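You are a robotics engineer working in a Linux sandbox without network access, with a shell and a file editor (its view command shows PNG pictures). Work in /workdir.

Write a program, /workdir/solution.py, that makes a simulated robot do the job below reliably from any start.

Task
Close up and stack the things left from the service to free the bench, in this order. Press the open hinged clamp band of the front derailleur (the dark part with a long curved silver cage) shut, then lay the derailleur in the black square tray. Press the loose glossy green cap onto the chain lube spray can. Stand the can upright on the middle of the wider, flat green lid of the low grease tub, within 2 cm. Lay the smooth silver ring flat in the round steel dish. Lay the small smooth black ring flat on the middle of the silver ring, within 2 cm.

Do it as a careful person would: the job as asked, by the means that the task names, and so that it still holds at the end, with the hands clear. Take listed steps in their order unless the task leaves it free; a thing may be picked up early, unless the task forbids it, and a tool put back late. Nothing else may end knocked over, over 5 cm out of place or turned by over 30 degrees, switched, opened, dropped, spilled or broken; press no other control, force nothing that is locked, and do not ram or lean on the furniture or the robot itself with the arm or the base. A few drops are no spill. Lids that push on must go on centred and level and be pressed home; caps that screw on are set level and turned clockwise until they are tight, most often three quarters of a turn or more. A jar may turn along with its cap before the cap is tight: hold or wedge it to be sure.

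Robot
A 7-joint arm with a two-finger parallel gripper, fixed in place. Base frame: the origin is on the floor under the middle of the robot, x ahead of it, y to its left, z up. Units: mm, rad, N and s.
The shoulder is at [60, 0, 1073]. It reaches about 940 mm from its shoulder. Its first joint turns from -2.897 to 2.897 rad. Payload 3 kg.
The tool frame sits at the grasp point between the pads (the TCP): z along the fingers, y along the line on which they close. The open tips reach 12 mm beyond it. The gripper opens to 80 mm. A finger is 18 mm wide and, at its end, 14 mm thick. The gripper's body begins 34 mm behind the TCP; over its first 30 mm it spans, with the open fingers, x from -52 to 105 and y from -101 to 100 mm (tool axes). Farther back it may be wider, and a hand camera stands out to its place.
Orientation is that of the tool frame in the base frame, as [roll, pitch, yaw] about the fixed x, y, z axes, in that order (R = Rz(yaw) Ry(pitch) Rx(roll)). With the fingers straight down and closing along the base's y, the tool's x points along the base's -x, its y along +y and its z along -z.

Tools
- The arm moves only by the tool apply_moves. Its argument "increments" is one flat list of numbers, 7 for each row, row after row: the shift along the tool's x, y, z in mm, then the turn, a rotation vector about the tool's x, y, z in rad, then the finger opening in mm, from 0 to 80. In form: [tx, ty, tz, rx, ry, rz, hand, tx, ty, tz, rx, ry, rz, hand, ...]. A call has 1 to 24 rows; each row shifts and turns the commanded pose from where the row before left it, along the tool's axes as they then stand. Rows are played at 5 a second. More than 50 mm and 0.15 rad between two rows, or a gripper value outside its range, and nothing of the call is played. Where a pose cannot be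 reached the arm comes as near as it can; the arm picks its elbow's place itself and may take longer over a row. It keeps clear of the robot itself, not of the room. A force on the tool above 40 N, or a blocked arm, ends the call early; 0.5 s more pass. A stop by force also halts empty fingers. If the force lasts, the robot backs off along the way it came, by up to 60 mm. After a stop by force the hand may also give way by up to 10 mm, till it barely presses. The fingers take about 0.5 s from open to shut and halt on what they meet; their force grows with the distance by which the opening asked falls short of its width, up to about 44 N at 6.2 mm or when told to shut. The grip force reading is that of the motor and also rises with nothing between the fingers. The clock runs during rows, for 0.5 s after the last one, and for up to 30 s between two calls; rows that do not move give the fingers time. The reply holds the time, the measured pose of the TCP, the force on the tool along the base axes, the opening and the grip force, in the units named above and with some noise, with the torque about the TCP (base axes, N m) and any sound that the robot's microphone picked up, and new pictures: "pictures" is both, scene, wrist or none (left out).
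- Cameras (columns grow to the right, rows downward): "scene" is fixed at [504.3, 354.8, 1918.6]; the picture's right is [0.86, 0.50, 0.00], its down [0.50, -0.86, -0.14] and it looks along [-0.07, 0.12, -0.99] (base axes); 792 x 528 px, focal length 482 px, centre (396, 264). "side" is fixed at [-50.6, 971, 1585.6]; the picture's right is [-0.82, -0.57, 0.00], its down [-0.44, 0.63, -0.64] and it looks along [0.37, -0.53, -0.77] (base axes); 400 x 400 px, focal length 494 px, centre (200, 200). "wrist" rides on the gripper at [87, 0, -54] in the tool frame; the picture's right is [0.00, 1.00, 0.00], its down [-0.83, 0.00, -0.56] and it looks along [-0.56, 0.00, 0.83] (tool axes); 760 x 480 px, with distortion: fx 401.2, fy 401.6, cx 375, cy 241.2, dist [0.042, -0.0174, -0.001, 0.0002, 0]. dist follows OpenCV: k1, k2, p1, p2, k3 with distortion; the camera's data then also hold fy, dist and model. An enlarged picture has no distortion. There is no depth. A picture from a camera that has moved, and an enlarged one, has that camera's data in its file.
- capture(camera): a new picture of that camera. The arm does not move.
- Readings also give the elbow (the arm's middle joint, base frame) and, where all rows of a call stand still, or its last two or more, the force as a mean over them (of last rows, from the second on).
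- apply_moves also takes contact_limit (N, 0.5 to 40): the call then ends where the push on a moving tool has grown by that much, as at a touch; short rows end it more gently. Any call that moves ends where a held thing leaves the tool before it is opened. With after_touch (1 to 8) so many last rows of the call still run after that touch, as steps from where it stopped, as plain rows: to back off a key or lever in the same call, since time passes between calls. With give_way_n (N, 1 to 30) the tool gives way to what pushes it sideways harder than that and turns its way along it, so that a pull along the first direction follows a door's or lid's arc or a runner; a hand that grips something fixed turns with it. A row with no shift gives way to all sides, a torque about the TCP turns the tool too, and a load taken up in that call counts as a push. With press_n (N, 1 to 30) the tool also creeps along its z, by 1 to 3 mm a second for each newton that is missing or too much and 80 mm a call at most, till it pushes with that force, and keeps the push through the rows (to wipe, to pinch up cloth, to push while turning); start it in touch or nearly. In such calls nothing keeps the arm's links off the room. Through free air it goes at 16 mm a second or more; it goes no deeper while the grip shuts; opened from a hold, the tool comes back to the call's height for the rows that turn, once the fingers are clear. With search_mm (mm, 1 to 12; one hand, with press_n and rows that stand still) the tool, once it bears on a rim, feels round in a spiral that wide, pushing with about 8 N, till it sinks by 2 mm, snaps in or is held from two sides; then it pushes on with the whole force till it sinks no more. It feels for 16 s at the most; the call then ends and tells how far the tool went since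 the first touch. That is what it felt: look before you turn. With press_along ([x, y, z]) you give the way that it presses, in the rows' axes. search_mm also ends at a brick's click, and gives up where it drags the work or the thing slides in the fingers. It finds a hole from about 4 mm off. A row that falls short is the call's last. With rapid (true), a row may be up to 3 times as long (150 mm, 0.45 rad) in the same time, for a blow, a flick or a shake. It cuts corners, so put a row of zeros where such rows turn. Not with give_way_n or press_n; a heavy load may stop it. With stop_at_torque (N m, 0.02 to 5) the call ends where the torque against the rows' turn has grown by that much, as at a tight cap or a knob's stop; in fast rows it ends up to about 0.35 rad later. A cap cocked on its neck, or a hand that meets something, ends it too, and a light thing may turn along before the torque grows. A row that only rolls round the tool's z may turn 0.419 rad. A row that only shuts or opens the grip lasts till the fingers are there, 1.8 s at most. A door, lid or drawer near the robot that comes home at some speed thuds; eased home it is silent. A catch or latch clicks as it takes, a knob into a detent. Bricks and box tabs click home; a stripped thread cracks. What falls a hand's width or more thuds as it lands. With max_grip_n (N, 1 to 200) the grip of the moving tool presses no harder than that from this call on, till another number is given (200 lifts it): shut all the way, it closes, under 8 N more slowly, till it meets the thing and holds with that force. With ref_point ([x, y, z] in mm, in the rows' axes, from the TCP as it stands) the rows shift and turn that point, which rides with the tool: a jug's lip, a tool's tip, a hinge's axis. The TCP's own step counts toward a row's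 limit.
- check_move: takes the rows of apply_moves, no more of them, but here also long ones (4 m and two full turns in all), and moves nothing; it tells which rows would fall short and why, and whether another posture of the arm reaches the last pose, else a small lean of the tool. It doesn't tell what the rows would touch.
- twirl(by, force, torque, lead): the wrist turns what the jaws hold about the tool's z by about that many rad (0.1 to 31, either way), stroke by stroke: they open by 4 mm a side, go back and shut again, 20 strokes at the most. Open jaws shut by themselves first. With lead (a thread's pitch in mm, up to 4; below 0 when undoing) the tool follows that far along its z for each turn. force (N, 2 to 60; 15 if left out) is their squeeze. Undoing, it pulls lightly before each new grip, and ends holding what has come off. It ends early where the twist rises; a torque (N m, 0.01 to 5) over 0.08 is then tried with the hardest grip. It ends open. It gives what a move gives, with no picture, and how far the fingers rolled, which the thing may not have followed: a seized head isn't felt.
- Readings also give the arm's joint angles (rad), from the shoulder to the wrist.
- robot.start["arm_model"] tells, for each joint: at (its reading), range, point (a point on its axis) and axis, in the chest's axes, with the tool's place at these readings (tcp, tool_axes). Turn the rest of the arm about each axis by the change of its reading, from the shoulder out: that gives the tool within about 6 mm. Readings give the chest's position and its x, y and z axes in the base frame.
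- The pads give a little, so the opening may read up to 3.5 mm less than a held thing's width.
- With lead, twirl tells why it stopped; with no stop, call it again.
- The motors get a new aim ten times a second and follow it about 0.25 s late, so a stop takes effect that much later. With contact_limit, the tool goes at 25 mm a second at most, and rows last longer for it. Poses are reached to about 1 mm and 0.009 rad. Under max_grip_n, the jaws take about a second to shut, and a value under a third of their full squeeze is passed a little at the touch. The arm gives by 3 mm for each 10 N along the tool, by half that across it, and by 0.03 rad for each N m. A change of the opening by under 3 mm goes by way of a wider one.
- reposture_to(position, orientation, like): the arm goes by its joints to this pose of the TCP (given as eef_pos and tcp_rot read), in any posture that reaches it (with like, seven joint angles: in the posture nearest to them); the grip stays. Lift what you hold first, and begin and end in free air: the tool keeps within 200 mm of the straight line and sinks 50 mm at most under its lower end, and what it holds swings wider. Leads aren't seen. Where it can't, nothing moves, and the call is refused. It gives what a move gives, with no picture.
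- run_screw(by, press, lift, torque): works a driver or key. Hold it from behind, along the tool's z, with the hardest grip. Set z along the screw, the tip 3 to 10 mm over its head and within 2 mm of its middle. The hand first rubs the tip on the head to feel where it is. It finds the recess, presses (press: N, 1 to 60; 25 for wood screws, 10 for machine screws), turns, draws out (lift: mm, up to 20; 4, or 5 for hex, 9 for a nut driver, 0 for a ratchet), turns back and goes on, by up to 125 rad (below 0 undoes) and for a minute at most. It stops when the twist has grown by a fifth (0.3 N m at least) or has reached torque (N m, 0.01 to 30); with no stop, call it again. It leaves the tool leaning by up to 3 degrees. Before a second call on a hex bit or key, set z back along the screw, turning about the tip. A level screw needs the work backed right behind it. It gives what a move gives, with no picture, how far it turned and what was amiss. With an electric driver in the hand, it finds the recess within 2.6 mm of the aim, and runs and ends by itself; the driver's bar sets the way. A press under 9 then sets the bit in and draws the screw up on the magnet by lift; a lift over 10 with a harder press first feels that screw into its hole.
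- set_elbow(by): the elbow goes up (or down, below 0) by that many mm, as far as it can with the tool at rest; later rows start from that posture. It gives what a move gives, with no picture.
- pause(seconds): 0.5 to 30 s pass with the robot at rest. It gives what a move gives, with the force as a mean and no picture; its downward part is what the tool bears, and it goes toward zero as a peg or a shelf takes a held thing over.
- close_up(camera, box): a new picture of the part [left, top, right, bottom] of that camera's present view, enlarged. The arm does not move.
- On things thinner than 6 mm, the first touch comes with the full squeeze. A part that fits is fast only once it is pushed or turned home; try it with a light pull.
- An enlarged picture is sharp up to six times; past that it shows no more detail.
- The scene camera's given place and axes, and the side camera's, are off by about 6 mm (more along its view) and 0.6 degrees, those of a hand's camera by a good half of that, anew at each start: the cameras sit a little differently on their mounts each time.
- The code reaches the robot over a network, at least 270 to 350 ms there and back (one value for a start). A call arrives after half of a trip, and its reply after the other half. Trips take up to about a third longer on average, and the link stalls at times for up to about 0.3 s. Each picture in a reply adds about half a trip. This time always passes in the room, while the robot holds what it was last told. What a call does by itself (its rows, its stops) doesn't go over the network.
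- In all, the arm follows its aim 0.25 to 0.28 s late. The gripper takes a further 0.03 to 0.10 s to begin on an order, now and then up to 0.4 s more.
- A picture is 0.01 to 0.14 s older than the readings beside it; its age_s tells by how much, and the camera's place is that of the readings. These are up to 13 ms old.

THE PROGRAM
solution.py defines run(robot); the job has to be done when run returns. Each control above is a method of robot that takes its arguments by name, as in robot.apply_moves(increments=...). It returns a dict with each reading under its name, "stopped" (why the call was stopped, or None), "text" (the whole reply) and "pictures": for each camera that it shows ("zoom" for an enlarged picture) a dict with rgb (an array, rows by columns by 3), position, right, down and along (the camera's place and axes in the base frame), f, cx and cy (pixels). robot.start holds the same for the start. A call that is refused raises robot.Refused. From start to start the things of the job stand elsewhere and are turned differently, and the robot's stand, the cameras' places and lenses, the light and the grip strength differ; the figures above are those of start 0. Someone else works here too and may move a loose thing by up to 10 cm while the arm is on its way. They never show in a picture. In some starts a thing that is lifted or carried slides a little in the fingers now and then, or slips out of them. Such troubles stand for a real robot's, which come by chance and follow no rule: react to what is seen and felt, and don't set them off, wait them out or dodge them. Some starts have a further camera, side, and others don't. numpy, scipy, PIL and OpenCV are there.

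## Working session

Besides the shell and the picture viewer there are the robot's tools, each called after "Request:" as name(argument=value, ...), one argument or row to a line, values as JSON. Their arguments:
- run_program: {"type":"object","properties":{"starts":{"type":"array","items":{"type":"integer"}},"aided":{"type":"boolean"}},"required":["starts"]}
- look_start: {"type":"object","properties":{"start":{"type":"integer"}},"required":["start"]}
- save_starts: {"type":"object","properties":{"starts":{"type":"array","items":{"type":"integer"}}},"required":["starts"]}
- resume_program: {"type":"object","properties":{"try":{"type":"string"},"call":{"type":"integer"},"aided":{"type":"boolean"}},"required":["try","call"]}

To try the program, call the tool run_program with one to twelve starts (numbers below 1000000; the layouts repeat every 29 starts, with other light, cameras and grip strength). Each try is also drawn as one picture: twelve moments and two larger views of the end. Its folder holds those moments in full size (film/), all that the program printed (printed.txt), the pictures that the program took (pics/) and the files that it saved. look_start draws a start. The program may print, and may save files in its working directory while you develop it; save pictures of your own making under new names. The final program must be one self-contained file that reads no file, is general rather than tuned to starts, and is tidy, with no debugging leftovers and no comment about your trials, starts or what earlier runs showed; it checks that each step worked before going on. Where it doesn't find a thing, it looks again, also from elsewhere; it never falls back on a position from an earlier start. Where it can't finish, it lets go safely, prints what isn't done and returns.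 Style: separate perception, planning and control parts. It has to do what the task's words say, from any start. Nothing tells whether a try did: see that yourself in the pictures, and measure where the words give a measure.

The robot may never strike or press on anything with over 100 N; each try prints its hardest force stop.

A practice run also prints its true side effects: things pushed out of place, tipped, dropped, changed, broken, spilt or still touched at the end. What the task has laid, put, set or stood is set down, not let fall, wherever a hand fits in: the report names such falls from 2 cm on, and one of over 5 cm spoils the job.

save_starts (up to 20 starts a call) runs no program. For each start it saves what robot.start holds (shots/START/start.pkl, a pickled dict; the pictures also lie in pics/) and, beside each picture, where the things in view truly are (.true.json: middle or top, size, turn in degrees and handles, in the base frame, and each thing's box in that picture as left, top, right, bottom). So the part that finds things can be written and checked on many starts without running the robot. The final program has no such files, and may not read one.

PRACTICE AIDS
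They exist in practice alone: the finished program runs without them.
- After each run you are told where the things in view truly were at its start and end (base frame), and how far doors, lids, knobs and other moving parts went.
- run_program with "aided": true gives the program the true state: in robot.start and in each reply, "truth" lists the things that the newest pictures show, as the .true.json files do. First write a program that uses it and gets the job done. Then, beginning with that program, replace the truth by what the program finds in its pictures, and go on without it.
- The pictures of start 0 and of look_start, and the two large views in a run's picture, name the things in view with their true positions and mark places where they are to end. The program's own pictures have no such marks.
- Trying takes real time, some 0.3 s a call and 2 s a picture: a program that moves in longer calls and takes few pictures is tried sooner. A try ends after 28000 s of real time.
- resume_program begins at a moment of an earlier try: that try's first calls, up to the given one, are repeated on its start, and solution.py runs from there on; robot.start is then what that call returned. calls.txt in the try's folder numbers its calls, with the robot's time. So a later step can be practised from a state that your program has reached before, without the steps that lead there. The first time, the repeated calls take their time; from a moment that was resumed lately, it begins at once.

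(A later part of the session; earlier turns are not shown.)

```bash
cd /workdir && sed -n 420,740p src/p1_perception.py
```

```text
    if moves is None:
        moves = np.eye(6)[[0, 1] if isinstance(shape, Turned) and abs(pose.axis[2]) > 0.9 else [0, 1, 5]]
    for reach in reaches:
        matches = [m for m in (edge_matches(view, shape, pose, reach) for view in views) if m]
        if not matches:
            break
        middle = pose.world([0, 0, shape.height / 2])

        def moved(x):
            change = x @ moves
            return pose.turned(change[3:] / 40, middle).shifted(change[:3])

        def misfit(x):
            trial = moved(x)
            terms = [((view.project(trial.world(points)) - pixels) * normals).sum(1)
                     for view, points, pixels, normals in matches]
            return np.concatenate(terms + [reluctance * x])

        pose = moved(least_squares(misfit, np.zeros(len(moves)), loss="cauchy", f_scale=reach / 4, max_nfev=25).x)
    return pose


class Sighting:
    """Where a shape was seen: its score in the search, its edges' match and the share in view."""

    def __init__(self, view, shape, pose, score=0.0):
        self.pose, self.score = pose, score
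        self.match, self.share = shape_support(view, shape, pose)


def refitted(view, shape, sighting):
    """A fit may catch on the wrong one of two close edges; try it from all around as well."""
    for offset in circle(4.5, 0, 8) if sighting.match < 0.88 else ():
        trial = Sighting(view, shape, fit_shape([view], shape, sighting.pose.shifted(offset)))
        if trial.match > sighting.match + 0.03 and trial.share > 0.9 * sighting.share:
            sighting = trial
    return sighting


def direction_field(view, corner, cells, step):
    """Edges of the picture laid flat, as complex numbers at twice their normal's angle."""
    tone, usable = view.from_above(corner, cells, step)
    along_y, along_x = tone_slopes(tone, 0.9)
    doubled = ((along_x + 1j * along_y) ** 2).sum(2)
    usable = cv2.erode(usable.astype(np.uint8), np.ones((5, 5)))
    return (doubled / (np.abs(doubled) + 0.035 ** 2) * usable).astype(np.complex64)


def search_upright(view, shape, low, high, base, count=4):
    """The likeliest upright poses of the shape on a support at height base, within a box."""
    step = max(shape.step, 0.75 * float(view.mm_per_pixel(np.append((low + high) / 2, base))))
    pad = shape.radius + 4 * step
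    corner = np.array([low[0] - pad, low[1] - pad, base])
    cells = [fft.next_fast_len(int((high[k] - low[k] + 2 * pad) / step)) for k in (0, 1)]
    fields = {z: fft.fft2(direction_field(view, corner + UP * z, cells, step)) for z in {m[0] for m in shape.marks}}
    total = sum(weight for _, _, weight in shape.marks)
    best, best_turn = np.full(cells, -1.0, np.float32), np.zeros(cells, np.float32)
    for turn in shape.turns:
        R, product = about_z(turn), 0
        for z, (points, tangents), weight in shape.marks:
            cell = np.round(points @ R.T / step).astype(int)
            t = tangents @ R.T
            stencil = np.zeros(cells, np.complex64)
            np.add.at(stencil, (cell[:, 0], cell[:, 1]), -(t[:, 0] + 1j * t[:, 1]) ** 2 * weight / total / len(t))
            product = product + fields[z] * np.conj(fft.fft2(stencil))
        score = fft.ifft2(product).real
        best_turn[score > best] = turn
        best = np.maximum(best, score)
    edge = int(pad / step)
    inner = np.zeros(cells, bool)
    inner[edge:-edge, edge:-edge] = True
    peaks = np.argwhere(inner & (best > 0.2) & (best == ndimage.maximum_filter(best, int(14 / step))))
    found = []
    for i, j in sorted(peaks, key=lambda cell: -best[cell[0], cell[1]])[:30]:
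        pose = Pose(corner + [i * step, j * step, 0], about_z(best_turn[i, j]))
        sighting = Sighting(view, shape, fit_shape([view], shape, pose), float(best[i, j]))
        if shape.looks_right(view, sighting.pose):
            found.append(sighting)
            if len(found) == count:
                break
    return sorted(found, key=lambda s: -s.match - s.score)


def search_fallen(view, shape, middle, reach, tilt, moves):
    """Sightings of the cap or the capped can at about this tilt, from green patches level with the middle."""
    corner, cells = middle - [reach, reach, 0], int(2 * reach / 3)
    tone, usable = view.from_above(corner, (cells, cells), 3.0)
    green = ndimage.binary_fill_holes(is_green(np.exp(tone) - 14) & usable)
    depth = cv2.GaussianBlur(3 * ndimage.distance_transform_edt(green), (0, 0), 1.5)
    found = []
    for cell in np.argwhere((depth > 12) & (depth < 40) & (depth == ndimage.maximum_filter(depth, 15))):
        starts = [Pose(corner + [*(3 * cell), 0], tipped(bearing, tilt)) @ Pose(UP * (CAP.height / 2 - shape.height))
                  for bearing in BEARINGS]
        starts.sort(key=lambda start: -shape_support(view, shape, start, 3.0)[0])
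        trials = [Sighting(view, shape, fit_shape([view], shape, start, moves, FROM_AFAR), 0.6) for start in starts[:5]]
        found.append(max(trials, key=lambda s: s.match))
    return found


def right_way_round(view, pose, likely_axis):
    """The cap's outline hardly tells its ends apart, but the open one is dark and has a crisp lip."""
    ways = [fit_shape([view], CAP, way) for way in (pose, pose @ Pose(UP * CAP.height, rot([0.0, math.pi, 0.0])))]
    open_near, shut_near = sorted(ways, key=lambda way: way.local(view.pose.p)[2])
    sight = unit(open_near.local(view.pose.p) - UP * CAP.height / 2)
    lip, tangents = trace(circle(31.7, 0, 72), 1.0)
    near = lip[:, :2] @ unit(sight[:2]) > 10
    crispness, share = support(view, open_near.world(lip[near]), tangents[near] @ open_near.R.T, 0.6)
    if share < 0.7 or not 0.2 < -sight[2] < 0.93:
        return max(ways, key=lambda way: way.axis @ likely_axis)
    end, wall = (np.median(brightness(view, open_near, points)) for points in (-0.8 * lip[near], lip[near] + UP * 12))
    return open_near if crispness > 0.79 and end < 0.9 * wall else shut_near


def band_opening(view, pose):
    """The angle by which the derailleur's band stands open in the picture."""
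    angles = np.radians(np.arange(0, 111, 5))
    edges = [band_edges(angle) for angle in angles]
    return angles[np.argmax([support(view, pose.world(p), t @ pose.R.T)[0] for p, t in edges])]


def held_pose(view, shape, expected, tool):
    """Where a held thing is: between the pads it can only slide and turn about their line."""
    x, y, z = tool.R.T
    moves = np.array([[*x, 0, 0, 0], [*y, 0, 0, 0], [*z, 0, 0, 0], [0, 0, 0, *y]])
    best = Sighting(view, shape, fit_shape([view], shape, expected, moves[1:2]))
    for count, reaches in (3, FROM_NEAR), (3, FROM_AFAR), (4, FROM_AFAR):
        trial = Sighting(view, shape, fit_shape([view], shape, expected, moves[:count], reaches, 0.3))
        if trial.match > best.match + 0.1 and trial.share > 0.8 * best.share and trial.pose.gap(expected)[0] < 18:
            best = trial
    return best.pose


def clutter(view, centre, half):
    """Points of a level square at which the picture shows the edges of things."""
    corner = centre - [half, half, 0]
    tone, usable = view.from_above(corner, (int(half * 2), int(half * 2)), 1.0)
    strength = np.hypot(*tone_slopes(tone, 1.0)).mean(2) * cv2.erode(usable.astype(np.uint8), np.ones((7, 7)))
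    if not strength.any():
        return np.zeros((0, 3))
    busy = strength > 3 * np.percentile(strength[strength > 0], 40) + 0.025
    cells = np.argwhere(cv2.blur(busy.astype(np.float32), (3, 3))[::3, ::3] > 0.3) * 3
    return level(cells, 0) + corner


# ---------------------------------------------------------------------------- calibration


def peak_offset(scores):
    """The place of the highest score, between cells, and how firm it is in each direction."""
    i, j = np.unravel_index(scores.argmax(), scores.shape)
    if scores[i, j] < 0.7 or min(i, j) == 0 or max(i, j) == len(scores) - 1:
        return None
    q = scores[i - 1:i + 2, j - 1:j + 2]
    cross = (q[2, 2] + q[0, 0] - q[0, 2] - q[2, 0]) / 4
    bend = -np.array([[q[2, 1] + q[0, 1] - 2 * q[1, 1], cross], [cross, q[1, 2] + q[1, 0] - 2 * q[1, 1]]])
    firmness, directions = np.linalg.eigh(bend)
    if firmness[0] < 1e-4:
        return None
    fraction = np.linalg.solve(bend, [q[2, 1] - q[0, 1], q[1, 2] - q[1, 0]]) / 2
    if np.abs(fraction).max() > 1.5:
        return None
    return np.array([i, j]) - len(scores) // 2 + fraction, (directions * np.sqrt(firmness / firmness[1])).T


def grain_ties(views, centre, reach, half=220, patch=16):
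    """Pairs of rays from two pictures that meet the same spot of the bench's grain."""
    corner, flats, ties = centre - [half, half, 0], [], []
    for view in views:
        tone, usable = view.from_above(corner, (2 * half, 2 * half), 1.0)
        grey = tone.mean(2)
        dark = ndimage.maximum_filter(grey < np.percentile(grey, 80) - 0.7, 9)
        grain = cv2.GaussianBlur(grey, (0, 0), 0.8) - cv2.GaussianBlur(grey, (0, 0), 4)
        flats.append((view, grain, ndimage.minimum_filter(usable & ~dark, 2 * patch)))
    spots = lattice(*[np.arange(patch + reach, 2 * half - patch - reach, 20)] * 2).astype(int)
    for k, (first, grain, plain) in enumerate(flats):
        for second, other, also_plain in flats[k + 1:]:
            for i, j in spots[(plain & also_plain)[spots[:, 0], spots[:, 1]]]:
                wide = patch + reach
                peak = peak_offset(cv2.matchTemplate(other[i - wide:i + wide, j - wide:j + wide],
                                                     grain[i - patch:i + patch, j - patch:j + patch],
                                                     cv2.TM_CCOEFF_NORMED))
                if peak:
                    spot = corner + [i, j, 0]
                    rays = first.pose.local(spot), second.pose.local(spot + [*peak[0], 0])
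                    ties.append(([first.given.p, second.given.p], [first.given.R, second.given.R], rays, peak[1]))
    return [np.array(column) for column in zip(*ties)]


def calibrate(views, centre):
    """The hand camera's mount correction and the bench's height, or None if they stay unsure."""
    x = np.append(np.zeros(6), centre[2])
    for reach in (28, 5):
        for view in views:
            view.pose = view.given @ Pose(x[:3], rot(x[3:6] / 300))
        ties = grain_ties(views, np.append(centre[:2], x[6]), reach)
        if not ties or len(ties[0]) < 40:
            return None
        places, axes, rays, firmness = ties

        def misfit(y):
            eyes = places + axes @ y[:3]
            lines = np.einsum("nkij,nkj->nki", axes, rays @ rot(y[3:6] / 300).T)
            spots = (eyes + lines * (y[6] - eyes[..., 2:]) / lines[..., 2:])[..., :2]
            return np.append(np.einsum("nij,nj->ni", firmness, spots[:, 0] - spots[:, 1]), 0.02 * y[:6])

        for scale in (3.0, 1.0, 0.3):
            x = least_squares(misfit, x, loss="cauchy", f_scale=scale).x
    if np.median(np.abs(misfit(x))) > 0.3:
        return None
    return Pose(x[:3], rot(x[3:6] / 300)), x[6]


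# ---------------------------------------------------------------------------- the bench

# For each thing that may carry another: the height and the radius of the face on which it does.
CARRIERS = {TRAY: (TRAY_FLOOR, 85), DISH: (DISH_FLOOR, 60), TUB: (TUB.height, 32),
            SILVER_RING: (SILVER_RING.height, 14)}
MAY_REST_ON = {DERAILLEUR: [TRAY], CAP: [DISH, TUB], CAPPED_CAN: [TUB], SILVER_RING: [DISH],
               BLACK_RING: [DISH, SILVER_RING]}
# The match that tells a thing from what looks like it; a little less confirms it where it was before.
SURE_MATCH = {DERAILLEUR: 0.64, TRAY: 0.64, CAN: 0.64, CAP: 0.7, CAPPED_CAN: 0.68, TUB: 0.75, DISH: 0.75,
              SILVER_RING: 0.72, BLACK_RING: 0.86}


class Bench:
    """What is known of the bench: its height, and where each thing was seen first (its home) and last.

    Things that were dropped or have gone from their place are upset: they may lie in any way.
    """

    def __init__(self):
        self.height = 760.0  # A usual workbench, until calibration has measured this one.
        self.poses, self.homes, self.upset = {}, {}, set()

    def set_height(self, height):
        self.poses = {shape: pose.raised(height - self.height) for shape, pose in self.poses.items()}
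        self.height = height

    def supports(self, shape):
        """The top, middle and radius of each known thing on which this shape may rest."""
        return [(self.poses[c].p[2] + CARRIERS[c][0], self.poses[c].p, CARRIERS[c][1])
                for c in MAY_REST_ON.get(shape, []) if c in self.poses]

    def rest_height(self, shape, point):
        return max([self.height] + [top for top, middle, radius in self.supports(shape)
                                    if flat_distance(point, middle) < radius])

    def stands(self, shape):
        pose = self.poses[shape]
        return pose.tilt < 0.15 and abs(pose.p[2] - self.rest_height(shape, pose.p)) < 6

    def is_borne(self, shape, pose):
        """A bigger green thing looks like a cap in mid air; a fallen thing must rest on something."""
        lowest, middle = pose.world(shape.hull)[:, 2].min(), pose.world(UP * shape.height / 2)
        if shape is CAP and CAN in self.poses and flat_distance(middle, self.poses[CAN].p) < 35:
            return 100 < lowest - self.height < CAN.height + 5
        return -8 < lowest - self.height < 25 or abs(lowest - self.rest_height(shape, middle)) < 8

    def as_fallen(self, view, shape, sighting):
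        """A thing that fell may lean on something, and the cap may lie either way round."""
        pose = sighting.pose
        if shape is CAP:
            pose = right_way_round(view, pose, self.poses.get(CAP, Pose()).axis)
        free = fit_shape([view], shape, pose, np.eye(6), (6.0, 3.0) + FROM_NEAR, 0.3)
        if isinstance(shape, Turned):
            pose, free = (Pose(p.p, tipped(p.bearing, p.tilt)) for p in (pose, free))
        resting, leaning = Sighting(view, shape, pose), Sighting(view, shape, free)
        leaning.match -= 0.07
        return leaning if leaning.match > resting.match and self.is_borne(shape, free) else resting

    def fallen(self, view, shape, low, high):
        """Sightings of the cap or the capped can on its side on the bench, and of the cap askew on the can."""
        middle, reach = np.append((low + high) / 2, self.height + shape.radius), np.max(high - low) / 2 + 90
        found = search_fallen(view, shape, middle, reach, math.pi / 2, np.eye(6)[[0, 1, 5]])
        if shape is CAP and CAN in self.poses:
            top = self.poses[CAN].p + UP * (CAP_SEAT + 25)
            found += search_fallen(view, CAP, top, 90, 0.4, np.eye(6)[[0, 1, 3, 4]])
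        return [s for s in found if self.is_borne(shape, s.pose)]

    def candidates(self, view, shape, low, high):
        """Sightings of the shape within a box, on the bench or on what may carry it."""
        found = search_upright(view, shape, low, high, self.height)
        for top, middle, radius in self.supports(shape):
            if np.all(middle[:2] + radius > low) and np.all(middle[:2] - radius < high):
                found += search_upright(view, shape, middle[:2] - radius, middle[:2] + radius, top, 2)
        found = [s for s in found if abs(self.rest_height(shape, s.pose.p) - s.pose.p[2]) < 1]
        return found + (self.fallen(view, shape, low, high) if shape in self.upset & {CAP, CAPPED_CAN} else [])

    def leads(self, view, shape, middle, reach):
        """Likely places of the shape in a far picture, the likeliest first."""
        corners = view.on_plane(lattice([0, view.width], [0, view.height]), self.height)[:, :2]
        low, high = np.maximum(corners.min(0), middle[:2] - reach), np.minimum(corners.max(0), middle[:2] + reach)
        if np.any(high - low < 50):
            return []
        found = [s for s in self.candidates(view, shape, low, high) if flat_distance(s.pose.p, middle) < reach]
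        return sorted([s for s in found if s.match + s.score > 1.1], key=lambda s: -s.match - s.score)

    def recognise(self, view, shape, around, reach):
        """Look for the shape near a point of a close picture, and note where it is."""
        found = [s for s in self.candidates(view, shape, around[:2] - reach, around[:2] + reach) if s.share > 0.5]
        known = [self.poses[shape]] if shape in self.poses else []
        again = [Sighting(view, shape, fit_shape([view], shape, pose)) for pose in known]
        if shape in self.upset:
            found, again = ([self.as_fallen(view, shape, s) for s in sightings] for sightings in (found, again))
        needed = SURE_MATCH[shape]
        if again and again[0].share > 0.12 and again[0].match > max([s.match - 0.03 for s in found] + [0]):
            found, needed = again, needed - 0.08 * (shape in self.homes)
        best = found and refitted(view, shape, max(found, key=lambda s: s.match))
        if not best or best.match < needed:
            self.upset |= {shape} & self.homes.keys() & MAY_REST_ON.keys()
            return None
        self.poses[shape] = best.pose
        self.homes.setdefault(shape, best.pose)
        return best.pose
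```

```bash
cd /workdir && cat src/p2_planning.py
```

```text
# ======================================================================================
# Planning: what the arm reaches, what the hand clears, and how things are held and placed
# ======================================================================================

FINGER_TIP, FINGER_WIDTH, PAD_MIDDLE, PALM, END_GRIP = 12.0, 18.0, 4.5, 34.0, 12.0
CLUTTER_HEIGHT, TRAVEL_HEIGHT, REACH = 45.0, 265.0, 950.0


def tool_axes(bearing, lean=0.0):
    """Fingers down, the camera's side towards the bearing; lean tips the fingers that way."""
    return about_z(bearing) @ rot([0.0, -lean, 0.0]) @ np.diag([1.0, -1.0, -1.0])


class ArmModel:
    """The arm's joints: which tool poses it reaches with its elbow up, and the ways between them."""

    def __init__(self, start):
        model, chest = start["arm_model"], np.array(start["chest position"])
        self.angles, self.limits = np.array(model["at"]), np.array(model["range"])
        self.points, self.axes = np.array(model["point"]) + chest, [unit(a) for a in model["axis"]]
        self.tool = Pose(np.array(model["tcp"]) + chest, np.array(model["tool_axes"]).T)
        self.shoulder, self.middle_roll = self.points[0], self.limits[6].mean()

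    def forward(self, angles):
        """The tool's pose, and a point on and the direction of each joint's axis."""
        moved, points, axes = Pose(), [], []
        for point, axis, change in zip(self.points, self.axes, angles - self.angles):
            points.append(moved.world(point))
            axes.append(moved.R @ axis)
            turn = rot(axis * change)
            moved = moved @ Pose(point - turn @ point, turn)
        return moved @ self.tool, np.array(points), np.array(axes)

    def solve(self, pose):
        """Joint angles for a tool pose with the upper arm unturned, or None."""
        _, azimuth, _, _, _, roll = self.split(pose)
        angles = np.array([azimuth, 0.5, 0.0, 1.7, 0.0, 0.8, roll])
        low, high = self.limits[:, 0] + 0.08, self.limits[:, 1] - 0.08
        low[3], low[5] = 0.6, 0.12
        for _ in range(25):
            tool, points, axes = self.forward(angles)
            error = np.append((pose.p - tool.p) / 300, cv2.Rodrigues(pose.R @ tool.R.T)[0])
            if np.linalg.norm(error) < 2e-3:
                return angles
            jacobian = np.vstack([np.cross(axes, tool.p - points).T / 300, axes.T]) * [1, 1, 0, 1, 1, 1, 1]
            step = jacobian.T @ np.linalg.solve(jacobian @ jacobian.T + 1e-3 * np.eye(6), error)
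            angles = np.clip(angles + step * min(1.0, 0.5 / np.abs(step).max()), low, high)
        return None

    def strain(self, pose):
        """A cost that grows as the pose takes the joints near their ends; infinite beyond them."""
        q = self.solve(pose)
        if q is None:
            return math.inf
        excess = [1.5 * (abs(q[6] - self.middle_roll) - 1.9), 5 * (1.1 - q[3]), 3 * (0.5 - q[5]), abs(q[4]) - 0.8]
        return float(np.sum(np.maximum(excess, 0) ** 2))

    def split(self, pose):
        """A tool pose as radius, azimuth, height, two angles of lean and the wrist's roll."""
        x, y, _ = pose.p - self.shoulder
        azimuth = math.atan2(y, x)
        R = about_z(-azimuth) @ pose.R
        lean = swing(-UP, R[:, 2])
        roll = wrap(math.pi - Pose(R=rot(-lean) @ R).yaw - self.middle_roll) + self.middle_roll
        return np.array([math.hypot(x, y), azimuth, pose.p[2], *lean[:2], roll])

    def join(self, parts):
        radius, azimuth, z, lean_x, lean_y, roll = parts
        R = about_z(azimuth) @ rot([lean_x, lean_y, 0.0]) @ tool_axes(math.pi - roll)
        return Pose(self.shoulder + radius * heading(azimuth), R).at_height(z)

    def between(self, start, end, shares):
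        a, b = self.split(start), self.split(end)
        return [self.join(a + (b - a) * share) for share in shares]

    def leg(self, start, end, pace):
        """Poses from start to end, at most pace apart, that ease in and out."""
        marks = self.between(start, end, np.linspace(0, 1, 7))
        shift, turn = 6 * np.max([a.gap(b) for a, b in zip(marks, marks[1:])], axis=0)
        count = max(1, math.ceil(math.pi / 2 * max(shift / pace, turn / 0.14)))
        return self.between(start, end, (1 - np.cos(np.arange(1, count + 1) * math.pi / count)) / 2)

    def leaned_out(self, pose, angle):
        """The pose with the fingers tipped away from the shoulder, which adds to the reach."""
        return pose.turned(angle * heading(self.split(pose)[1] - math.pi / 2), pose.p)


# A way to hold a thing: the TCP in the thing's frame, the width between the pads, and their opening before and after.
Grip = namedtuple("Grip", "cost tcp width opening")


class Hold:
    """A thing in the hand: its shape, the grip, its pose in the tool's frame, and where it was taken."""

    def __init__(self, shape, grip, pose=None, origin=None):
        self.shape, self.grip, self.origin = shape, grip, origin
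        self.pose = pose or grip.tcp.inverse()

    def tool_for(self, thing):
        return thing @ self.pose.inverse()

    def swung(self, angle):
        """The hold after a fallen thing has turned towards upright by the angle between the pads."""
        return Hold(self.shape, self.grip, self.pose.turned(-angle * self.pose.R[:, 1], UP * PAD_MIDDLE), self.origin)


def hand_boxes(opening):
    """The hand as boxes (low corner, high corner) in the tool's frame, the two finger tips first."""
    half = opening / 2
    slices = [(14.5, -7, 11), (19, -15, -7), (24, -25, -15), (29, -36, -25)]
    fingers = [np.sort([(-10, side * half, low), (10, side * (half + thick), high)], axis=0)
               for thick, low, high in slices for side in (-1, 1)]
    body = [((-33, -102, -105), (33, 102, -PALM)), ((-54, -40, -105), (0, 40, -PALM - 4)),
            ((0, -50, -95), (106, 50, -PALM)), ((-55, -55, -215), (55, 55, -105)), ((-95, -95, -330), (95, 95, -165))]
    return np.array(fingers + body, float)


def box_distances(boxes, points):
    """The distance from each box to each point."""
    beyond = np.maximum(np.maximum(boxes[:, :1] - points, points - boxes[:, 1:]), 0)
    return np.linalg.norm(beyond, axis=2)


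def across(shape, cost, tcp):
    return Grip(cost, tcp, 2 * shape.radius, min(80.0, 2 * shape.radius + 15))


def round_grips(shape, leans):
    """Ways to hold an upright round thing from above."""
    grips = []
    for lean in leans:
        depth = min(23.0, (PALM - 4 - 32 * math.sin(lean)) / math.cos(lean))
        lowest = FINGER_TIP * math.cos(lean) + 9 * math.sin(lean) + 1.5
        grips.append(across(shape, 4 * lean, Pose([0, 0, max(shape.height - depth, lowest)], tool_axes(0, lean))))
    return grips


def ring_grips(shape):
    """A ring is held across; where there is no room for that, by its wall, with one finger inside."""
    inside = math.sqrt(RING_BORE ** 2 - FINGER_WIDTH ** 2 / 4)
    width = shape.radius - inside
    walls = [Grip(4.0, Pose([0, side * (inside + width / 2), FINGER_TIP + 1.5], tool_axes(0)), width, width + 9)
             for side in (-1, 1)]
    return round_grips(shape, [0, 0.15]) + walls


def fallen_grips(shape, pose):
    """Ways to hold a fallen round thing across its top end, or its foot if it stands on its head."""
    point = UP * (END_GRIP if pose.tilt > 2.2 else shape.height - END_GRIP)
    axes = [(abs(lean), pose.R.T @ tool_axes(pose.bearing + side, lean))
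            for side, leans in [(0, (0, -0.22, -0.44, 0.3)), (math.pi, (0, 0.3, 0.6, 0.9))] for lean in leans]
    return [across(shape, cost, Pose(point - PAD_MIDDLE * R[:, 2], R)) for cost, R in axes]


def body_grips(shape, pose):
    """Ways to hold a lying round thing across its body, so that it stays level."""
    axes = [pose.R.T @ tool_axes(pose.bearing + side) for side in (0, math.pi)]
    return [across(shape, abs(share - 0.45), Pose(UP * share * shape.height - PAD_MIDDLE * R[:, 2], R))
            for share in (0.45, 0.3, 0.6) for R in axes]


CLAMP_SIDES = [tool_axes(math.pi / 2), tool_axes(-math.pi / 2)]
LEANS = [0, 0.15, 0.3, 0.42, 0.54, 0.66]
GRIPS = {DERAILLEUR: [Grip(0.0, Pose([HINGE[0], -14, 24], R), BAND_WIDTH, BAND_WIDTH + 10) for R in CLAMP_SIDES],
         CAP: round_grips(CAP, LEANS), CAPPED_CAN: round_grips(CAPPED_CAN, LEANS),
         SILVER_RING: ring_grips(SILVER_RING), BLACK_RING: ring_grips(BLACK_RING)}
SAG = {DERAILLEUR: 20.0}  # Its body may swing down about the band's hinge while it is carried.


def band_stroke():
    """TCP points (derailleur's frame) at which the shut fingers swing the band nearly shut.

    The fingers' near edge first pushes the lug over the top; their far edge then bears on the bow.
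    """
    lug = [Pose(HINGE, rot([a, 0, 0])).world([0, 39, 4]) + [0, -9, 12.5] for a in np.radians(np.arange(100, 39, -5))]
    bow = [Pose(HINGE, rot([-a, 0, 0])).world([0, 11, 28.5]) + [0, 9, 12.5] for a in np.radians(np.arange(5, 36, 5))]
    return [lug[0] - [0, 7.5, 0.7]] + lug + bow


BAND_PRESSED = BAND_CENTRE + UP * (BAND_RADIUS + 12.8)


class Planner:
    """Chooses tool poses and routes from what is known of the bench."""

    def __init__(self, model, bench):
        self.model, self.bench = model, bench

    def surroundings(self, near, reach, without=()):
        skins = [pose.world(shape.skin) for shape, pose in self.bench.poses.items()
                 if shape not in without and flat_distance(pose.p, near) < reach + shape.radius]
        return np.vstack(skins + [np.full((1, 3), 1e5)])

    def crowding(self, tool, opening, without, litter=None):
        """A cost for how near the hand comes to the bench and other things, at a pose and on the way down."""
        boxes, points = hand_boxes(opening), self.surroundings(tool.p, 350, without)
        gap = min(box_distances(boxes, tool.raised(rise).local(points)).min() for rise in (0, 40, 90, 150))
        lowest = tool.p[2] + (boxes[-5:] * tool.R[2]).min(1).sum(1).min()
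        gap = min(gap, 2 * (lowest - self.bench.height - 7))
        cost = math.inf if gap < 1 else 6 * max(0.0, 1 - gap / 35) ** 3 + 2 * max(0.0, 4 - gap)
        if litter is not None and len(litter):
            gaps = box_distances(boxes[:2], tool.local(level(litter[:, :2], tool.p[2]))).min(0)
            cost += min(3.0, 0.2 * np.maximum(0, 1 - gaps / 10).sum())
        return cost

    def best(self, options, start, opening, without, litter=None):
        """The cheapest of the options (cost, tool pose, ...), with its whole cost first."""
        roll = self.model.split(start)[5]
        ranked = sorted([(option[0] + 0.15 * abs(self.model.split(option[1])[5] - roll), k)
                         for k, option in enumerate(options)])
        best = (math.inf,)
        for cost, k in ranked:
            tool = options[k][1]
            for extra in (lambda: self.model.strain(tool), lambda: self.crowding(tool, opening, without, litter),
                          lambda: self.model.strain(tool.at_height(max(tool.p[2], self.bench.height + TRAVEL_HEIGHT)))):
                if cost < best[0]:
                    cost += extra()
            if cost < best[0]:
                best = (cost, *options[k][1:])
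        return best

    def leaning(self, tools, costs=None):
        """Options for tool poses that may be tipped a little where the arm is short of reach."""
        return [(cost + 25 * angle, self.model.leaned_out(tool, angle))
                for tool, cost in zip(tools, costs or [0.0] * len(tools)) for angle in (0.0, 0.08, 0.16)]

    def pick(self, shape, grip, start, litter=None):
        """The cost and the tool pose for taking the thing with this grip."""
        pose = self.bench.poses[shape]
        if isinstance(shape, Turned) and abs(pose.axis[2]) > 0.8:
            options = [(0.0, pose @ Pose(R=about_z(bearing)) @ grip.tcp) for bearing in BEARINGS]
        else:
            options = self.leaning([pose @ grip.tcp])
        return self.best(options, start, grip.opening, [shape], litter)

    def centred(self, hold, target, rise, start):
        """The cost and the tool pose for setting a round thing on the target's middle."""
        pose = self.bench.poses[target]
        options = [(0.0, hold.tool_for(Pose(pose.p + UP * rise, about_z(bearing)))) for bearing in BEARINGS]
        return self.best(options, start, hold.grip.opening, [hold.shape, target])

    def in_tray(self, hold, wheels, start):
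        """The cost and the tool pose for laying the derailleur on a free part of the tray's floor."""
        tray = self.bench.poses[TRAY]
        fingers = hold.pose.local(lattice([-10, 10], [-32, -14, 14, 32], [0]))
        low = np.vstack([DERAILLEUR.skin[DERAILLEUR.skin[:, 2] < 1], fingers, lattice([0, 12], [-36, -18, 0, 18], [0])])
        high = DERAILLEUR.skin[DERAILLEUR.skin[:, 2] > 30]
        body = hold.pose.local(np.vstack([lattice([-33, 33], [-102, 102], [0]), lattice([106], [-50, 50], [0])]))
        places = lattice(np.arange(-45, 46, 5), np.arange(-60, 61, 5), [0])
        nearest = cKDTree(np.vstack([wheels[:, :2], [[1e4, 1e4]]]))
        tools, costs = [], []
        for turn in np.radians(np.arange(0, 360, 10)):
            foot, cage, hand = (places[:, None, :2] + (part @ about_z(turn).T)[:, :2] for part in (low, high, body))
            cost = (np.maximum(np.abs(foot) - TRAY_INSIDE + 10, 0).max((1, 2)) * 1.0
                    + np.maximum(9 - nearest.query(foot)[0], 0).sum(1) * 0.3
                    + np.maximum(np.abs(cage) - TRAY_INSIDE - 4, 0).max((1, 2)) * 0.06
                    + np.maximum(np.abs(hand) - TRAY_INSIDE - 35, 0).max((1, 2)) * 0.02
                    + np.linalg.norm(places, axis=1) * 0.01)
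            grips = tray.world(places + about_z(turn) @ hold.pose.inverse().p)
            ranges = np.linalg.norm((grips - self.model.shoulder)[:, :2], axis=1)
            for k in {cost.argmin(), (cost + np.maximum(ranges - 765, 0) * 0.1).argmin()}:
                tools.append(hold.tool_for(tray @ Pose(places[k] + UP * TRAY_FLOOR, about_z(turn))))
                costs.append(cost[k])
        return self.best(self.leaning(tools, costs), start, hold.grip.opening, [DERAILLEUR, TRAY])

    def righted(self, hold, tilt, start):
        """The cost and the tool pose for setting a thing down at home, so near the tilt that it drops to it."""
        shape, options = hold.shape, []
        middle = self.bench.homes[shape].world(UP * shape.height / 2)
        for short in (0.0, 0.2, 0.35, 0.5) if shape is CAP else (0.0,):
            for bearing in BEARINGS:
                thing = Pose(middle, tipped(bearing, tilt + short)) @ Pose(-UP * shape.height / 2)
                thing = thing.raised(self.bench.height - thing.world(shape.hull)[:, 2].min())
                options.append((15 * short ** 2, hold.tool_for(thing)))
        return self.best(options, start, hold.grip.opening, [shape])

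    def aside(self, hold, lying, litter, start):
        """The cost and the tool pose for laying a thing down near where it lay, with more room round it."""
        shape, options = hold.shape, []
        others = cKDTree(np.vstack([self.surroundings(lying.p, 300, [shape]), litter])[:, :2])
        for shift in np.vstack([circle(25, 0, 12), circle(50, 0, 12)]):
            thing = lying.shifted(shift)
            gaps = others.query(thing.world(lattice([0], [0], np.linspace(15, shape.height - END_GRIP, 9)))[:, :2])[0]
            cost = np.maximum(shape.radius + 8 - gaps, 0).sum() + np.maximum(shape.radius + 35 - gaps[-1], 0)
            options.append((0.3 * cost + 0.02 * np.linalg.norm(shift), hold.tool_for(thing)))
        return self.best(options, start, hold.grip.opening, [shape])

    def back(self, hold, start):
        """The cost and the tool pose for setting a held thing down where it was taken."""
        turns = BEARINGS if isinstance(hold.shape, Turned) else [0.0]
        options = [(0.0, hold.tool_for(hold.origin @ Pose(R=about_z(turn)))) for turn in turns]
        return self.best(options, start, hold.grip.opening, [hold.shape])

    def lookout(self, goal, rise, hold):
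        """The pose for a last look from above the goal; a leaning hand looks past its load."""
        sideways = goal.axis * [1, 1, 0] if hold else np.zeros(3)
        return goal.raised(rise).shifted(-130 * sideways * (np.linalg.norm(sideways) > 0.1))

    def grip(self, shape, grips, place, start):
        """The grip that serves best both for taking the thing and for the given way of placing it."""
        best, best_cost = None, math.inf
        for grip in sorted(grips, key=lambda option: option.cost):
            cost = grip.cost
            if cost < best_cost:
                cost += self.pick(shape, grip, start)[0]
            if cost < best_cost:
                cost += place(Hold(shape, grip))[0]
            if cost < best_cost:
                best, best_cost = grip, cost
        return best

    def band_press(self, start):
        """The cost and the tool pose at which the stroke on the band begins."""
        pose = self.bench.poses[DERAILLEUR]
        return self.best(self.leaning([pose @ Pose(band_stroke()[0], R) for R in CLAMP_SIDES]), start, 0, [DERAILLEUR])

    def viewpoint(self, point, camera, sight, axes, higher=0):
        """The tool pose at travel height from which the point lies along sight (camera's frame)."""
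        line = axes @ camera.R @ unit(sight)
        pose = Pose(point - axes @ camera.p, axes)
        height = max(self.bench.height + TRAVEL_HEIGHT, point[2] + 170) + higher
        return pose.shifted(line * (height - pose.p[2]) / line[2])

    def view_of(self, point, camera, start, held, side=None):
        """The cost and a tool pose from which the hand camera sees the point, from a side if one is given.

        Held things stay level.
        """
        if held:
            axes = [(0.0, about_z(bearing) @ start.R) for bearing in BEARINGS]
        else:
            axes = [(2 * abs(lean), tool_axes(bearing, lean)) for bearing in BEARINGS for lean in (0, 0.3, -0.25)]
        if side is not None:
            axes = [(cost + 3 * (1 - R[:, 0] @ side), R) for cost, R in axes]
        sight = [0, -0.35 if held else -0.1, 1]
        options = [(cost, self.viewpoint(point, camera, sight, R)) for cost, R in axes]
        return self.best(options, start, 80, self.bench.poses)

    def calibration_points(self):
        """Points of the bench for the calibration, first those that the hand can go all round."""
        points = [pose.p for pose in self.bench.poses.values()]
        points.sort(key=lambda point: abs(flat_distance(point, self.model.shoulder) - 570))
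        return points[:3] + self.sweep()[:2]

    def calibration_views(self, point, camera):
        """Tool poses that show a point of the bench under well different rolls, leans and ranges."""
        back = self.model.split(Pose(point, tool_axes(0)))[1] + math.pi
        poses = []
        for roll, lean, aside, higher in ((-2.6, 0.5, 0.0, 0), (-1.4, 0.0, 0.4, 0), (1.3, 0.25, -0.4, 0),
                                          (0.0, 0.0, -0.3, 130), (0.0, 0.0, 0.1, 0)):
            trials = [self.viewpoint(point, camera, [aside, -0.1, 1], tool_axes(back - roll * share, lean), higher)
                      for share in (1.0, 0.8, 0.6, 0.4)]
            poses += [pose for pose in trials if self.model.strain(pose) < 1][:1]
        return poses

    def sweep(self):
        """Points that together cover the bench within reach, nearest to the known things first."""
        points = [self.model.shoulder * [1, 1, 0] + radius * heading(azimuth) + UP * self.bench.height
                  for radius in (480, 760) for azimuth in np.arange(-1.5, 1.9, 240 / radius)]
        known = [pose.p for pose in self.bench.poses.values()] or [points[0]]
        return sorted(points, key=lambda point: min(flat_distance(point, other) for other in known))

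    def crossing_height(self, start, goal, opening, hold):
        """The least height at which the hand goes across: high when empty, low but clear with a load."""
        height = self.bench.height + TRAVEL_HEIGHT
        if hold is None:
            return height
        way = self.model.between(start, goal, np.linspace(0, 1, 4 + int(flat_distance(start.p, goal.p) / 25)))
        load = hold.pose.world(np.vstack([hold.shape.hull, hold.shape.hull - UP * SAG.get(hold.shape, 5.0)]))
        boxes = np.vstack([hand_boxes(opening), [[load.min(0), load.max(0)]]])
        sunk = max(pose.p[2] - pose.world(load)[:, 2].min() for pose in way)
        height = max(min(height, goal.p[2]), self.bench.height + CLUTTER_HEIGHT + sunk)
        points = self.surroundings(start.p, 2000, [hold.shape])
        while min(box_distances(boxes, pose.at_height(height).local(points)).min() for pose in way) < 9:
            height += 10
        return height
```

```bash
cd /workdir && cat src/p3_control.py
```

```text
# ======================================================================================
# Control: moving the arm, looking with its camera, taking things and setting them down
# ======================================================================================

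FREE_PACE, CARRY_PACE, GUARDED_PACE, TOUCH_PACE = 42.0, 25.0, 4.5, 1.5  # mm a row


class Setback(Exception):
    """Something went otherwise than planned; the step may be tried again."""


class Missing(Exception):
    """A thing of the job was not found anywhere."""


class Arm:
    """The robot's moves, each reckoned from the pose that it last reported."""

    def __init__(self, robot, model):
        self.robot, self.model, self.jaws = robot, model, 80.0
        self.read(robot.start)

    def read(self, reply):
        self.reply, self.opening = reply, reply["opening"]
        self.pose = Pose(reply["eef_pos"], Rotation.from_euler("xyz", reply["tcp_rot"]).as_matrix())

    def call(self, control, **arguments):
        try:
            self.read(control(**arguments))
        except self.robot.Refused as refusal:
            raise Setback(f"the robot refused a move: {refusal}") from refusal

    def play(self, poses, limit=None, **options):
        """Go through the poses. With a force limit, tells whether a touch ended the move."""
        rows = [[*a.local(b.p), *rotvec(a.R.T @ b.R), self.jaws] for a, b in zip([self.pose] + poses, poses)]
        if limit:
            options["contact_limit"] = limit
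        for k in range(0, len(rows), 24):
            self.call(self.robot.apply_moves, increments=np.ravel(rows[k:k + 24]).tolist(), **options)
            stopped = self.reply["stopped"]
            if stopped and limit and "force" in stopped:
                return True
            if stopped:
                raise Setback(stopped)
        if self.pose.gap(poses[-1])[0] > 15:
            raise Setback("the arm fell short of its aim")
        return False

    def move(self, goal, pace):
        if np.max(np.array(self.pose.gap(goal)) / [0.5, 0.005]) > 1:
            self.play(self.model.leg(self.pose, goal, pace))

    def feel(self, goal, limit, pace=GUARDED_PACE):
        """Go slowly to the goal or to a touch; tells whether it touched."""
        shift, turn = self.pose.gap(goal)
        count = max(1, math.ceil(shift / pace), math.ceil(turn / 0.05))
        return self.play(self.model.between(self.pose, goal, np.arange(1, count + 1) / count), limit)

    def creep(self, goal):
        """Go slowly to a goal in free air."""
        if self.feel(goal, 7.0) and self.feel(goal, 7.0):
            raise Setback("the hand met something on its way")

    def settle(self, goal):
        """Creep to the goal, and correct what is left of the error."""
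        for _ in range(3):
            self.creep(goal)
            if np.max(np.array(self.pose.gap(goal)) / [1.0, 0.01]) < 1:
                break

    def untwist(self):
        """Long moves let the elbow drift aside till the first joint runs out; bring it back up."""
        if abs(self.reply["joint angles"][2]) > 0.5:
            self.call(self.robot.set_elbow, by=150)
        angles = self.model.solve(self.pose) if abs(self.reply["joint angles"][2]) > 0.3 else None
        if angles is not None:
            with contextlib.suppress(self.robot.Refused):
                self.read(self.robot.reposture_to(position=self.reply["eef_pos"], orientation=self.reply["tcp_rot"],
                                                  like=angles.tolist()))

    def set_jaws(self, opening):
        self.jaws = min(float(opening), 80.0)
        self.play([self.pose] * 3)

    def limit_grip(self, force):
        self.play([self.pose] * 4, max_grip_n=force)

    def weight(self):
        self.call(self.robot.pause, seconds=2.0)
        return -self.reply["force"][2]

    def heard(self, sound):
        return any(line.startswith("heard") and sound in line for line in self.reply["text"].splitlines())


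class Handler:
    """Finds things with the cameras, and takes and places them under the hand camera's eye."""

    def __init__(self, robot):
        self.robot, self.bench = robot, Bench()
        self.model = ArmModel(robot.start)
        self.planner, self.arm = Planner(self.model, self.bench), Arm(robot, self.model)
        self.camera = self.arm.pose.inverse() @ camera_pose(robot.start["pictures"]["wrist"])
        self.fixed_cameras = [name for name in ("scene", "side") if name in robot.start["pictures"]]
        self.mount, self.hold = None, None
        self.view, self.view_reply, self.found_in = None, None, {}

    # ------------------------------------------------------------------------ moving

    def travel(self, goal):
        """Go up, across and down to the goal; down by feel where something near stands higher."""
        arm, pace = self.arm, CARRY_PACE if self.hold else FREE_PACE
        if flat_distance(arm.pose.p, goal.p) > 15 or arm.pose.gap(goal)[1] > 0.2:
            height = self.planner.crossing_height(arm.pose, goal, arm.opening, self.hold)
            for pose in (arm.pose, goal):
                arm.move(pose.at_height(max(pose.p[2], height)), pace)
                if self.hold is None:
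                    arm.untwist()
        near = self.planner.surroundings(goal.p, 220)[:-1]
        clear = near[:, 2].max() + 25 if len(near) else 0
        if goal.p[2] < min(clear, arm.pose.p[2]):
            arm.move(goal.at_height(min(clear, arm.pose.p[2])), CARRY_PACE)
            arm.creep(goal)
        else:
            arm.move(goal, CARRY_PACE if goal.p[2] < arm.pose.p[2] else pace)
        self.check_hold()

    def rise(self):
        self.travel(self.arm.pose.at_height(max(self.arm.pose.p[2], self.bench.height + TRAVEL_HEIGHT)))

    @staticmethod
    def chosen(plan, what):
        if math.isinf(plan[0]):
            raise Setback(f"the arm has no clear way to {what}")
        return plan[1]

    # ------------------------------------------------------------------------ looking

    def look(self):
        """The hand camera's picture from here, with the fingers and what they hold left out.

        The camera's place is reckoned from the tool's reading, so that sight and moves agree.
        """
        if self.view_reply is not self.arm.reply:
            picture = self.robot.capture(camera="wrist")["pictures"]["wrist"]
            tool = Pose(self.arm.pose.p, camera_pose(picture).R @ self.camera.R.T)
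            view = View(picture, tool @ self.camera, self.mount)
            for hull in finger_hulls(self.arm.opening):
                view.hide(tool.world(hull))
            if self.hold:
                held = tool @ self.hold.pose
                if isinstance(self.hold.shape, Turned):
                    held = held_pose(view, self.hold.shape, held, tool)
                    self.hold.pose = tool.inverse() @ held
                for part in self.hold.shape.parts:
                    view.hide(held.world(part))
            self.view, self.view_reply = view, self.arm.reply
        return self.view

    def aim_camera(self, point, side=None):
        """Bring the point into view; tells whether the arm could."""
        plan = self.planner.view_of(point, self.camera, self.arm.pose, self.hold, side)
        if not math.isinf(plan[0]):
            self.travel(plan[1])
        return not math.isinf(plan[0])

    def survey(self, shapes):
        """Take leads from the start's pictures, calibrate the hand camera, and confirm each thing with it."""
        views = [View(self.robot.start["pictures"][name]) for name in ("scene", "wrist")]
        for shape in shapes:
            for view in views:
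                leads = self.bench.leads(view, shape, self.model.shoulder, REACH)
                if leads and leads[0].match + leads[0].score > 1.25:
                    self.bench.poses[shape] = leads[0].pose
                    break
        self.calibrate_camera()
        for shape in shapes:
            try:
                self.find(shape)
            except (Missing, Setback) as reason:
                print(f"survey: {reason}")
                self.bench.poses.pop(shape, None)

    def calibrate_camera(self):
        for point in self.planner.calibration_points():
            views = []
            for pose in self.planner.calibration_views(point, self.camera):
                try:
                    self.travel(pose)
                except Setback as setback:
                    print(f"calibration: {setback}")
                views.append(self.look())
            result = calibrate(views, point)
            if result:
                self.mount = result[0]
                self.bench.set_height(result[1])
                return
        raise Setback("the hand camera could not be calibrated")

    def places_to_look(self, shape):
        """Where it was last seen, then where the fixed cameras show it, then everywhere."""
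        if shape in self.bench.poses:
            yield self.bench.poses[shape].p
        for _ in range(2):
            for name in self.fixed_cameras:
                view = View(self.robot.capture(camera=name)["pictures"][name])
                for lead in self.bench.leads(view, shape, self.model.shoulder, REACH)[:3]:
                    yield lead.pose.p
            self.aim_camera(max(self.planner.sweep()[:12], key=lambda point: flat_distance(point, self.arm.pose.p)))
        yield from self.planner.sweep()

    def in_view(self, shape):
        """Whether the camera, from where it is, has the whole of the thing's known place near it."""
        if shape not in self.bench.poses:
            return False
        points = (self.arm.pose @ self.camera).local(self.bench.poses[shape].world(shape.hull))
        slopes = points[:, :2] / np.maximum(points[:, 2:], 1)
        return points[:, 2].max() < 480 and np.all(np.abs(slopes + [0, 0.13]) < [0.8, 0.42])

    def see(self, shape, around):
        """The thing's pose if most of it shows from here, else None."""
        pose = self.bench.recognise(self.look(), shape, around, 170)
        if pose is None or shape_support(self.view, shape, pose)[1] < 0.5:
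            return None
        self.found_in[shape] = self.view
        return pose

    def find(self, shape):
        """The thing's pose, from a fresh picture of the hand camera."""
        pose = self.see(shape, self.bench.poses[shape].p) if self.in_view(shape) else None
        places = self.places_to_look(shape)
        while pose is None:
            point = next(places, None)
            if point is None:
                raise Missing(f"the {shape.name} was not found")
            if self.aim_camera(point + UP * shape.height / 2):
                pose = self.see(shape, point)
        return pose

    def approach(self, shape, plan, rise):
        """Hover over the planned tool pose, and give that pose as it is after a last look."""
        for _ in range(5):
            expected, goal = self.bench.poses[shape], self.chosen(plan(), f"the {shape.name}")
            held = self.hold.pose if self.hold else Pose()
            self.travel(self.planner.lookout(goal, rise, self.hold))
            seen = self.bench.recognise(self.look(), shape, expected.p, 130)
            if seen is not None:
                slide = held @ self.hold.pose.inverse() if self.hold else Pose()
                fitted = seen @ expected.inverse() @ goal @ slide
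                if np.max(np.array(fitted.gap(goal)) / [10, 0.12]) < 1:
                    return fitted
            if seen is None or flat_distance(seen.p, expected.p) > 10:
                self.find(shape)
        raise Setback(f"the {shape.name} was not where it had just been seen")

    # ------------------------------------------------------------------------ handling

    def litter_around(self, shape, half=80):
        pose = self.bench.poses[shape]
        view = copy.copy(self.found_in[shape])
        view.usable = view.usable.copy()
        view.hide(pose.world(shape.hull), 6)
        middle, lowest = pose.world(UP * shape.height / 2), pose.world(shape.hull)[:, 2].min()
        return clutter(view, np.append(middle[:2], lowest + 4), half)

    def take(self, shape, place, rise, grips=None):
        """Take the thing with a grip that also suits the way of placing it."""
        arm = self.arm
        self.find(shape)
        grip = self.planner.grip(shape, grips or GRIPS[shape], place, arm.pose)
        if grip is None:
            raise Setback(f"the arm cannot both take and place the {shape.name}")
        arm.jaws = grip.opening
        goal = self.approach(shape, lambda: self.planner.pick(shape, grip, arm.pose, self.litter_around(shape)), rise)
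        arm.settle(goal.raised(grip.tcp.p[2] if shape.height < 20 else 28))
        if arm.feel(goal, 6.0, 3.0):
            if arm.pose.p[2] > goal.p[2] + 3.5:
                raise Setback(f"the fingers met something on their way to the {shape.name}")
            arm.move(arm.pose.raised(1.0), TOUCH_PACE)
        arm.set_jaws(0)
        if abs(arm.opening - grip.width) > 4:
            raise Setback(f"the fingers did not close on the {shape.name}")
        held = arm.pose.inverse() @ self.bench.poses.pop(shape)
        held = held.shifted([0, grip.tcp.inverse().p[1] - held.p[1], 0])
        if isinstance(shape, Turned):
            held.R = rot(swing(grip.tcp.R[2], held.axis)) @ grip.tcp.R.T
        self.hold = Hold(shape, grip, held, arm.pose @ held)
        if grips is None:
            self.bench.upset.discard(shape)
        arm.move(arm.pose.raised(15), GUARDED_PACE)
        self.check_hold()

    def still_holds(self):
        return self.arm.opening > max(self.hold.grip.width - 8, 1.2)

    def check_hold(self):
        if self.hold and not self.still_holds():
            raise Setback(f"the {self.hold.shape.name} left the fingers")

    def set_down(self, goal, slack=5.0):
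        """Lower the held thing till it rests at about the goal; that also levels one that sags."""
        sag = SAG.get(self.hold.shape, 0.0)
        self.arm.settle(goal.raised(7 + slack + sag))
        for _ in range(3):
            touched = self.arm.feel(goal.raised(-12), 9.0 if sag else 4.0, TOUCH_PACE)
            self.check_hold()
            if touched and self.arm.pose.p[2] < goal.p[2] + slack:
                return
        raise Setback(f"the {self.hold.shape.name} did not come to rest where it should")

    def let_go(self, rise):
        """Open the fingers a little, note where the thing is, and draw the hand up."""
        arm, hold = self.arm, self.hold
        self.note(hold.shape, arm.pose @ hold.pose)
        self.hold = None
        arm.set_jaws(hold.grip.opening)
        arm.move(arm.pose.raised(30), GUARDED_PACE * 2)
        self.travel(arm.pose.raised(rise - 30))

    def note(self, shape, pose):
        """Take the thing to stand upright under this pose until it is seen again."""
        upright = Pose(pose.p, None if isinstance(shape, Turned) else about_z(pose.yaw))
        self.bench.poses[shape] = upright.at_height(self.bench.rest_height(shape, pose.p))

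    def put(self, target, place, rise, retreat):
        """Carry the held thing to the target, set it down as place plans it, and let go."""
        goal = self.approach(target, lambda: place(self.hold), rise)
        self.travel(goal.raised(rise))
        self.set_down(goal)
        self.let_go(retreat)

    def stand_up(self, shape):
        """Bring a fallen cap or can back onto its foot: a cap on its head by way of its side."""
        for _ in range(5):
            pose = self.find(shape)
            if shape is CAP and abs(pose.axis[2]) < 0.5:
                self.aim_camera(pose.world(UP * CAP.height / 2), pose.axis)
                pose = self.find(shape)
            if self.bench.stands(shape):
                return
            tilt = math.pi / 2 if pose.tilt > 2.2 else 0.0
            angle = pose.tilt if shape is CAPPED_CAN else 0.0
            grips = fallen_grips(shape, pose)

            def place(hold):
                return self.planner.righted(hold.swung(angle), tilt, self.arm.pose)

            if angle and self.planner.grip(shape, grips, place, self.arm.pose) is None:
                self.lay_aside(shape)
                continue
            self.take(shape, place, 55, grips)
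            if angle:
                self.let_hang(angle)
            self.put_down(self.planner.righted(self.hold, tilt, self.arm.pose))
        raise Setback(f"the {shape.name} does not stay on its foot")

    def put_down(self, plan):
        goal = self.chosen(plan, f"a place for the {self.hold.shape.name}")
        self.travel(goal.raised(30))
        self.set_down(goal, 12.0)
        self.let_go(70)

    def lay_aside(self, shape):
        """Move a lying thing away from what keeps the fingers from its top."""
        lying, litter = self.bench.poses[shape], self.litter_around(shape, 170)

        def place(hold):
            return self.planner.aside(hold, lying, litter, self.arm.pose)

        self.take(shape, place, 55, body_grips(shape, lying))
        self.put_down(place(self.hold))

    def let_hang(self, angle):
        """Lift a lying thing by its top in a light grip, so that it turns upright between the pads."""
        arm, shape = self.arm, self.hold.shape
        arm.limit_grip(6)
        try:
            arm.move(arm.pose.at_height(self.bench.height + shape.height + 10), 2 * GUARDED_PACE)
            arm.weight()
        finally:
            arm.limit_grip(200)
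        self.hold = self.hold.swung(angle)
        self.hold.origin = self.bench.homes[shape]
        self.check_hold()

    def recover(self):
        """After a setback: put back what is still held, open the fingers and rise."""
        for attempt in range(3):
            try:
                self.empty_hand(attempt == 0)
                self.rise()
                return
            except Setback as setback:
                print(f"freeing the hand: {setback}")

    def empty_hand(self, go_back):
        """Set a held thing down where it was taken, or else where it is; note one that is gone."""
        arm, hold = self.arm, self.hold
        arm.weight()
        if hold:
            self.bench.upset.add(hold.shape)
        if hold is None:
            if arm.jaws == 0 and arm.opening > 2:
                arm.set_jaws(arm.opening + 10)
        elif not self.still_holds():
            self.note(hold.shape, arm.pose @ hold.pose)
            self.hold = None
        else:
            if go_back:
                self.travel(self.chosen(self.planner.back(hold, arm.pose), "where the thing was taken").raised(45))
            arm.feel(arm.pose.raised(self.bench.height - 10 - (arm.pose @ hold.pose).p[2]), 5.0, 3.0)
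            self.let_go(60)
```

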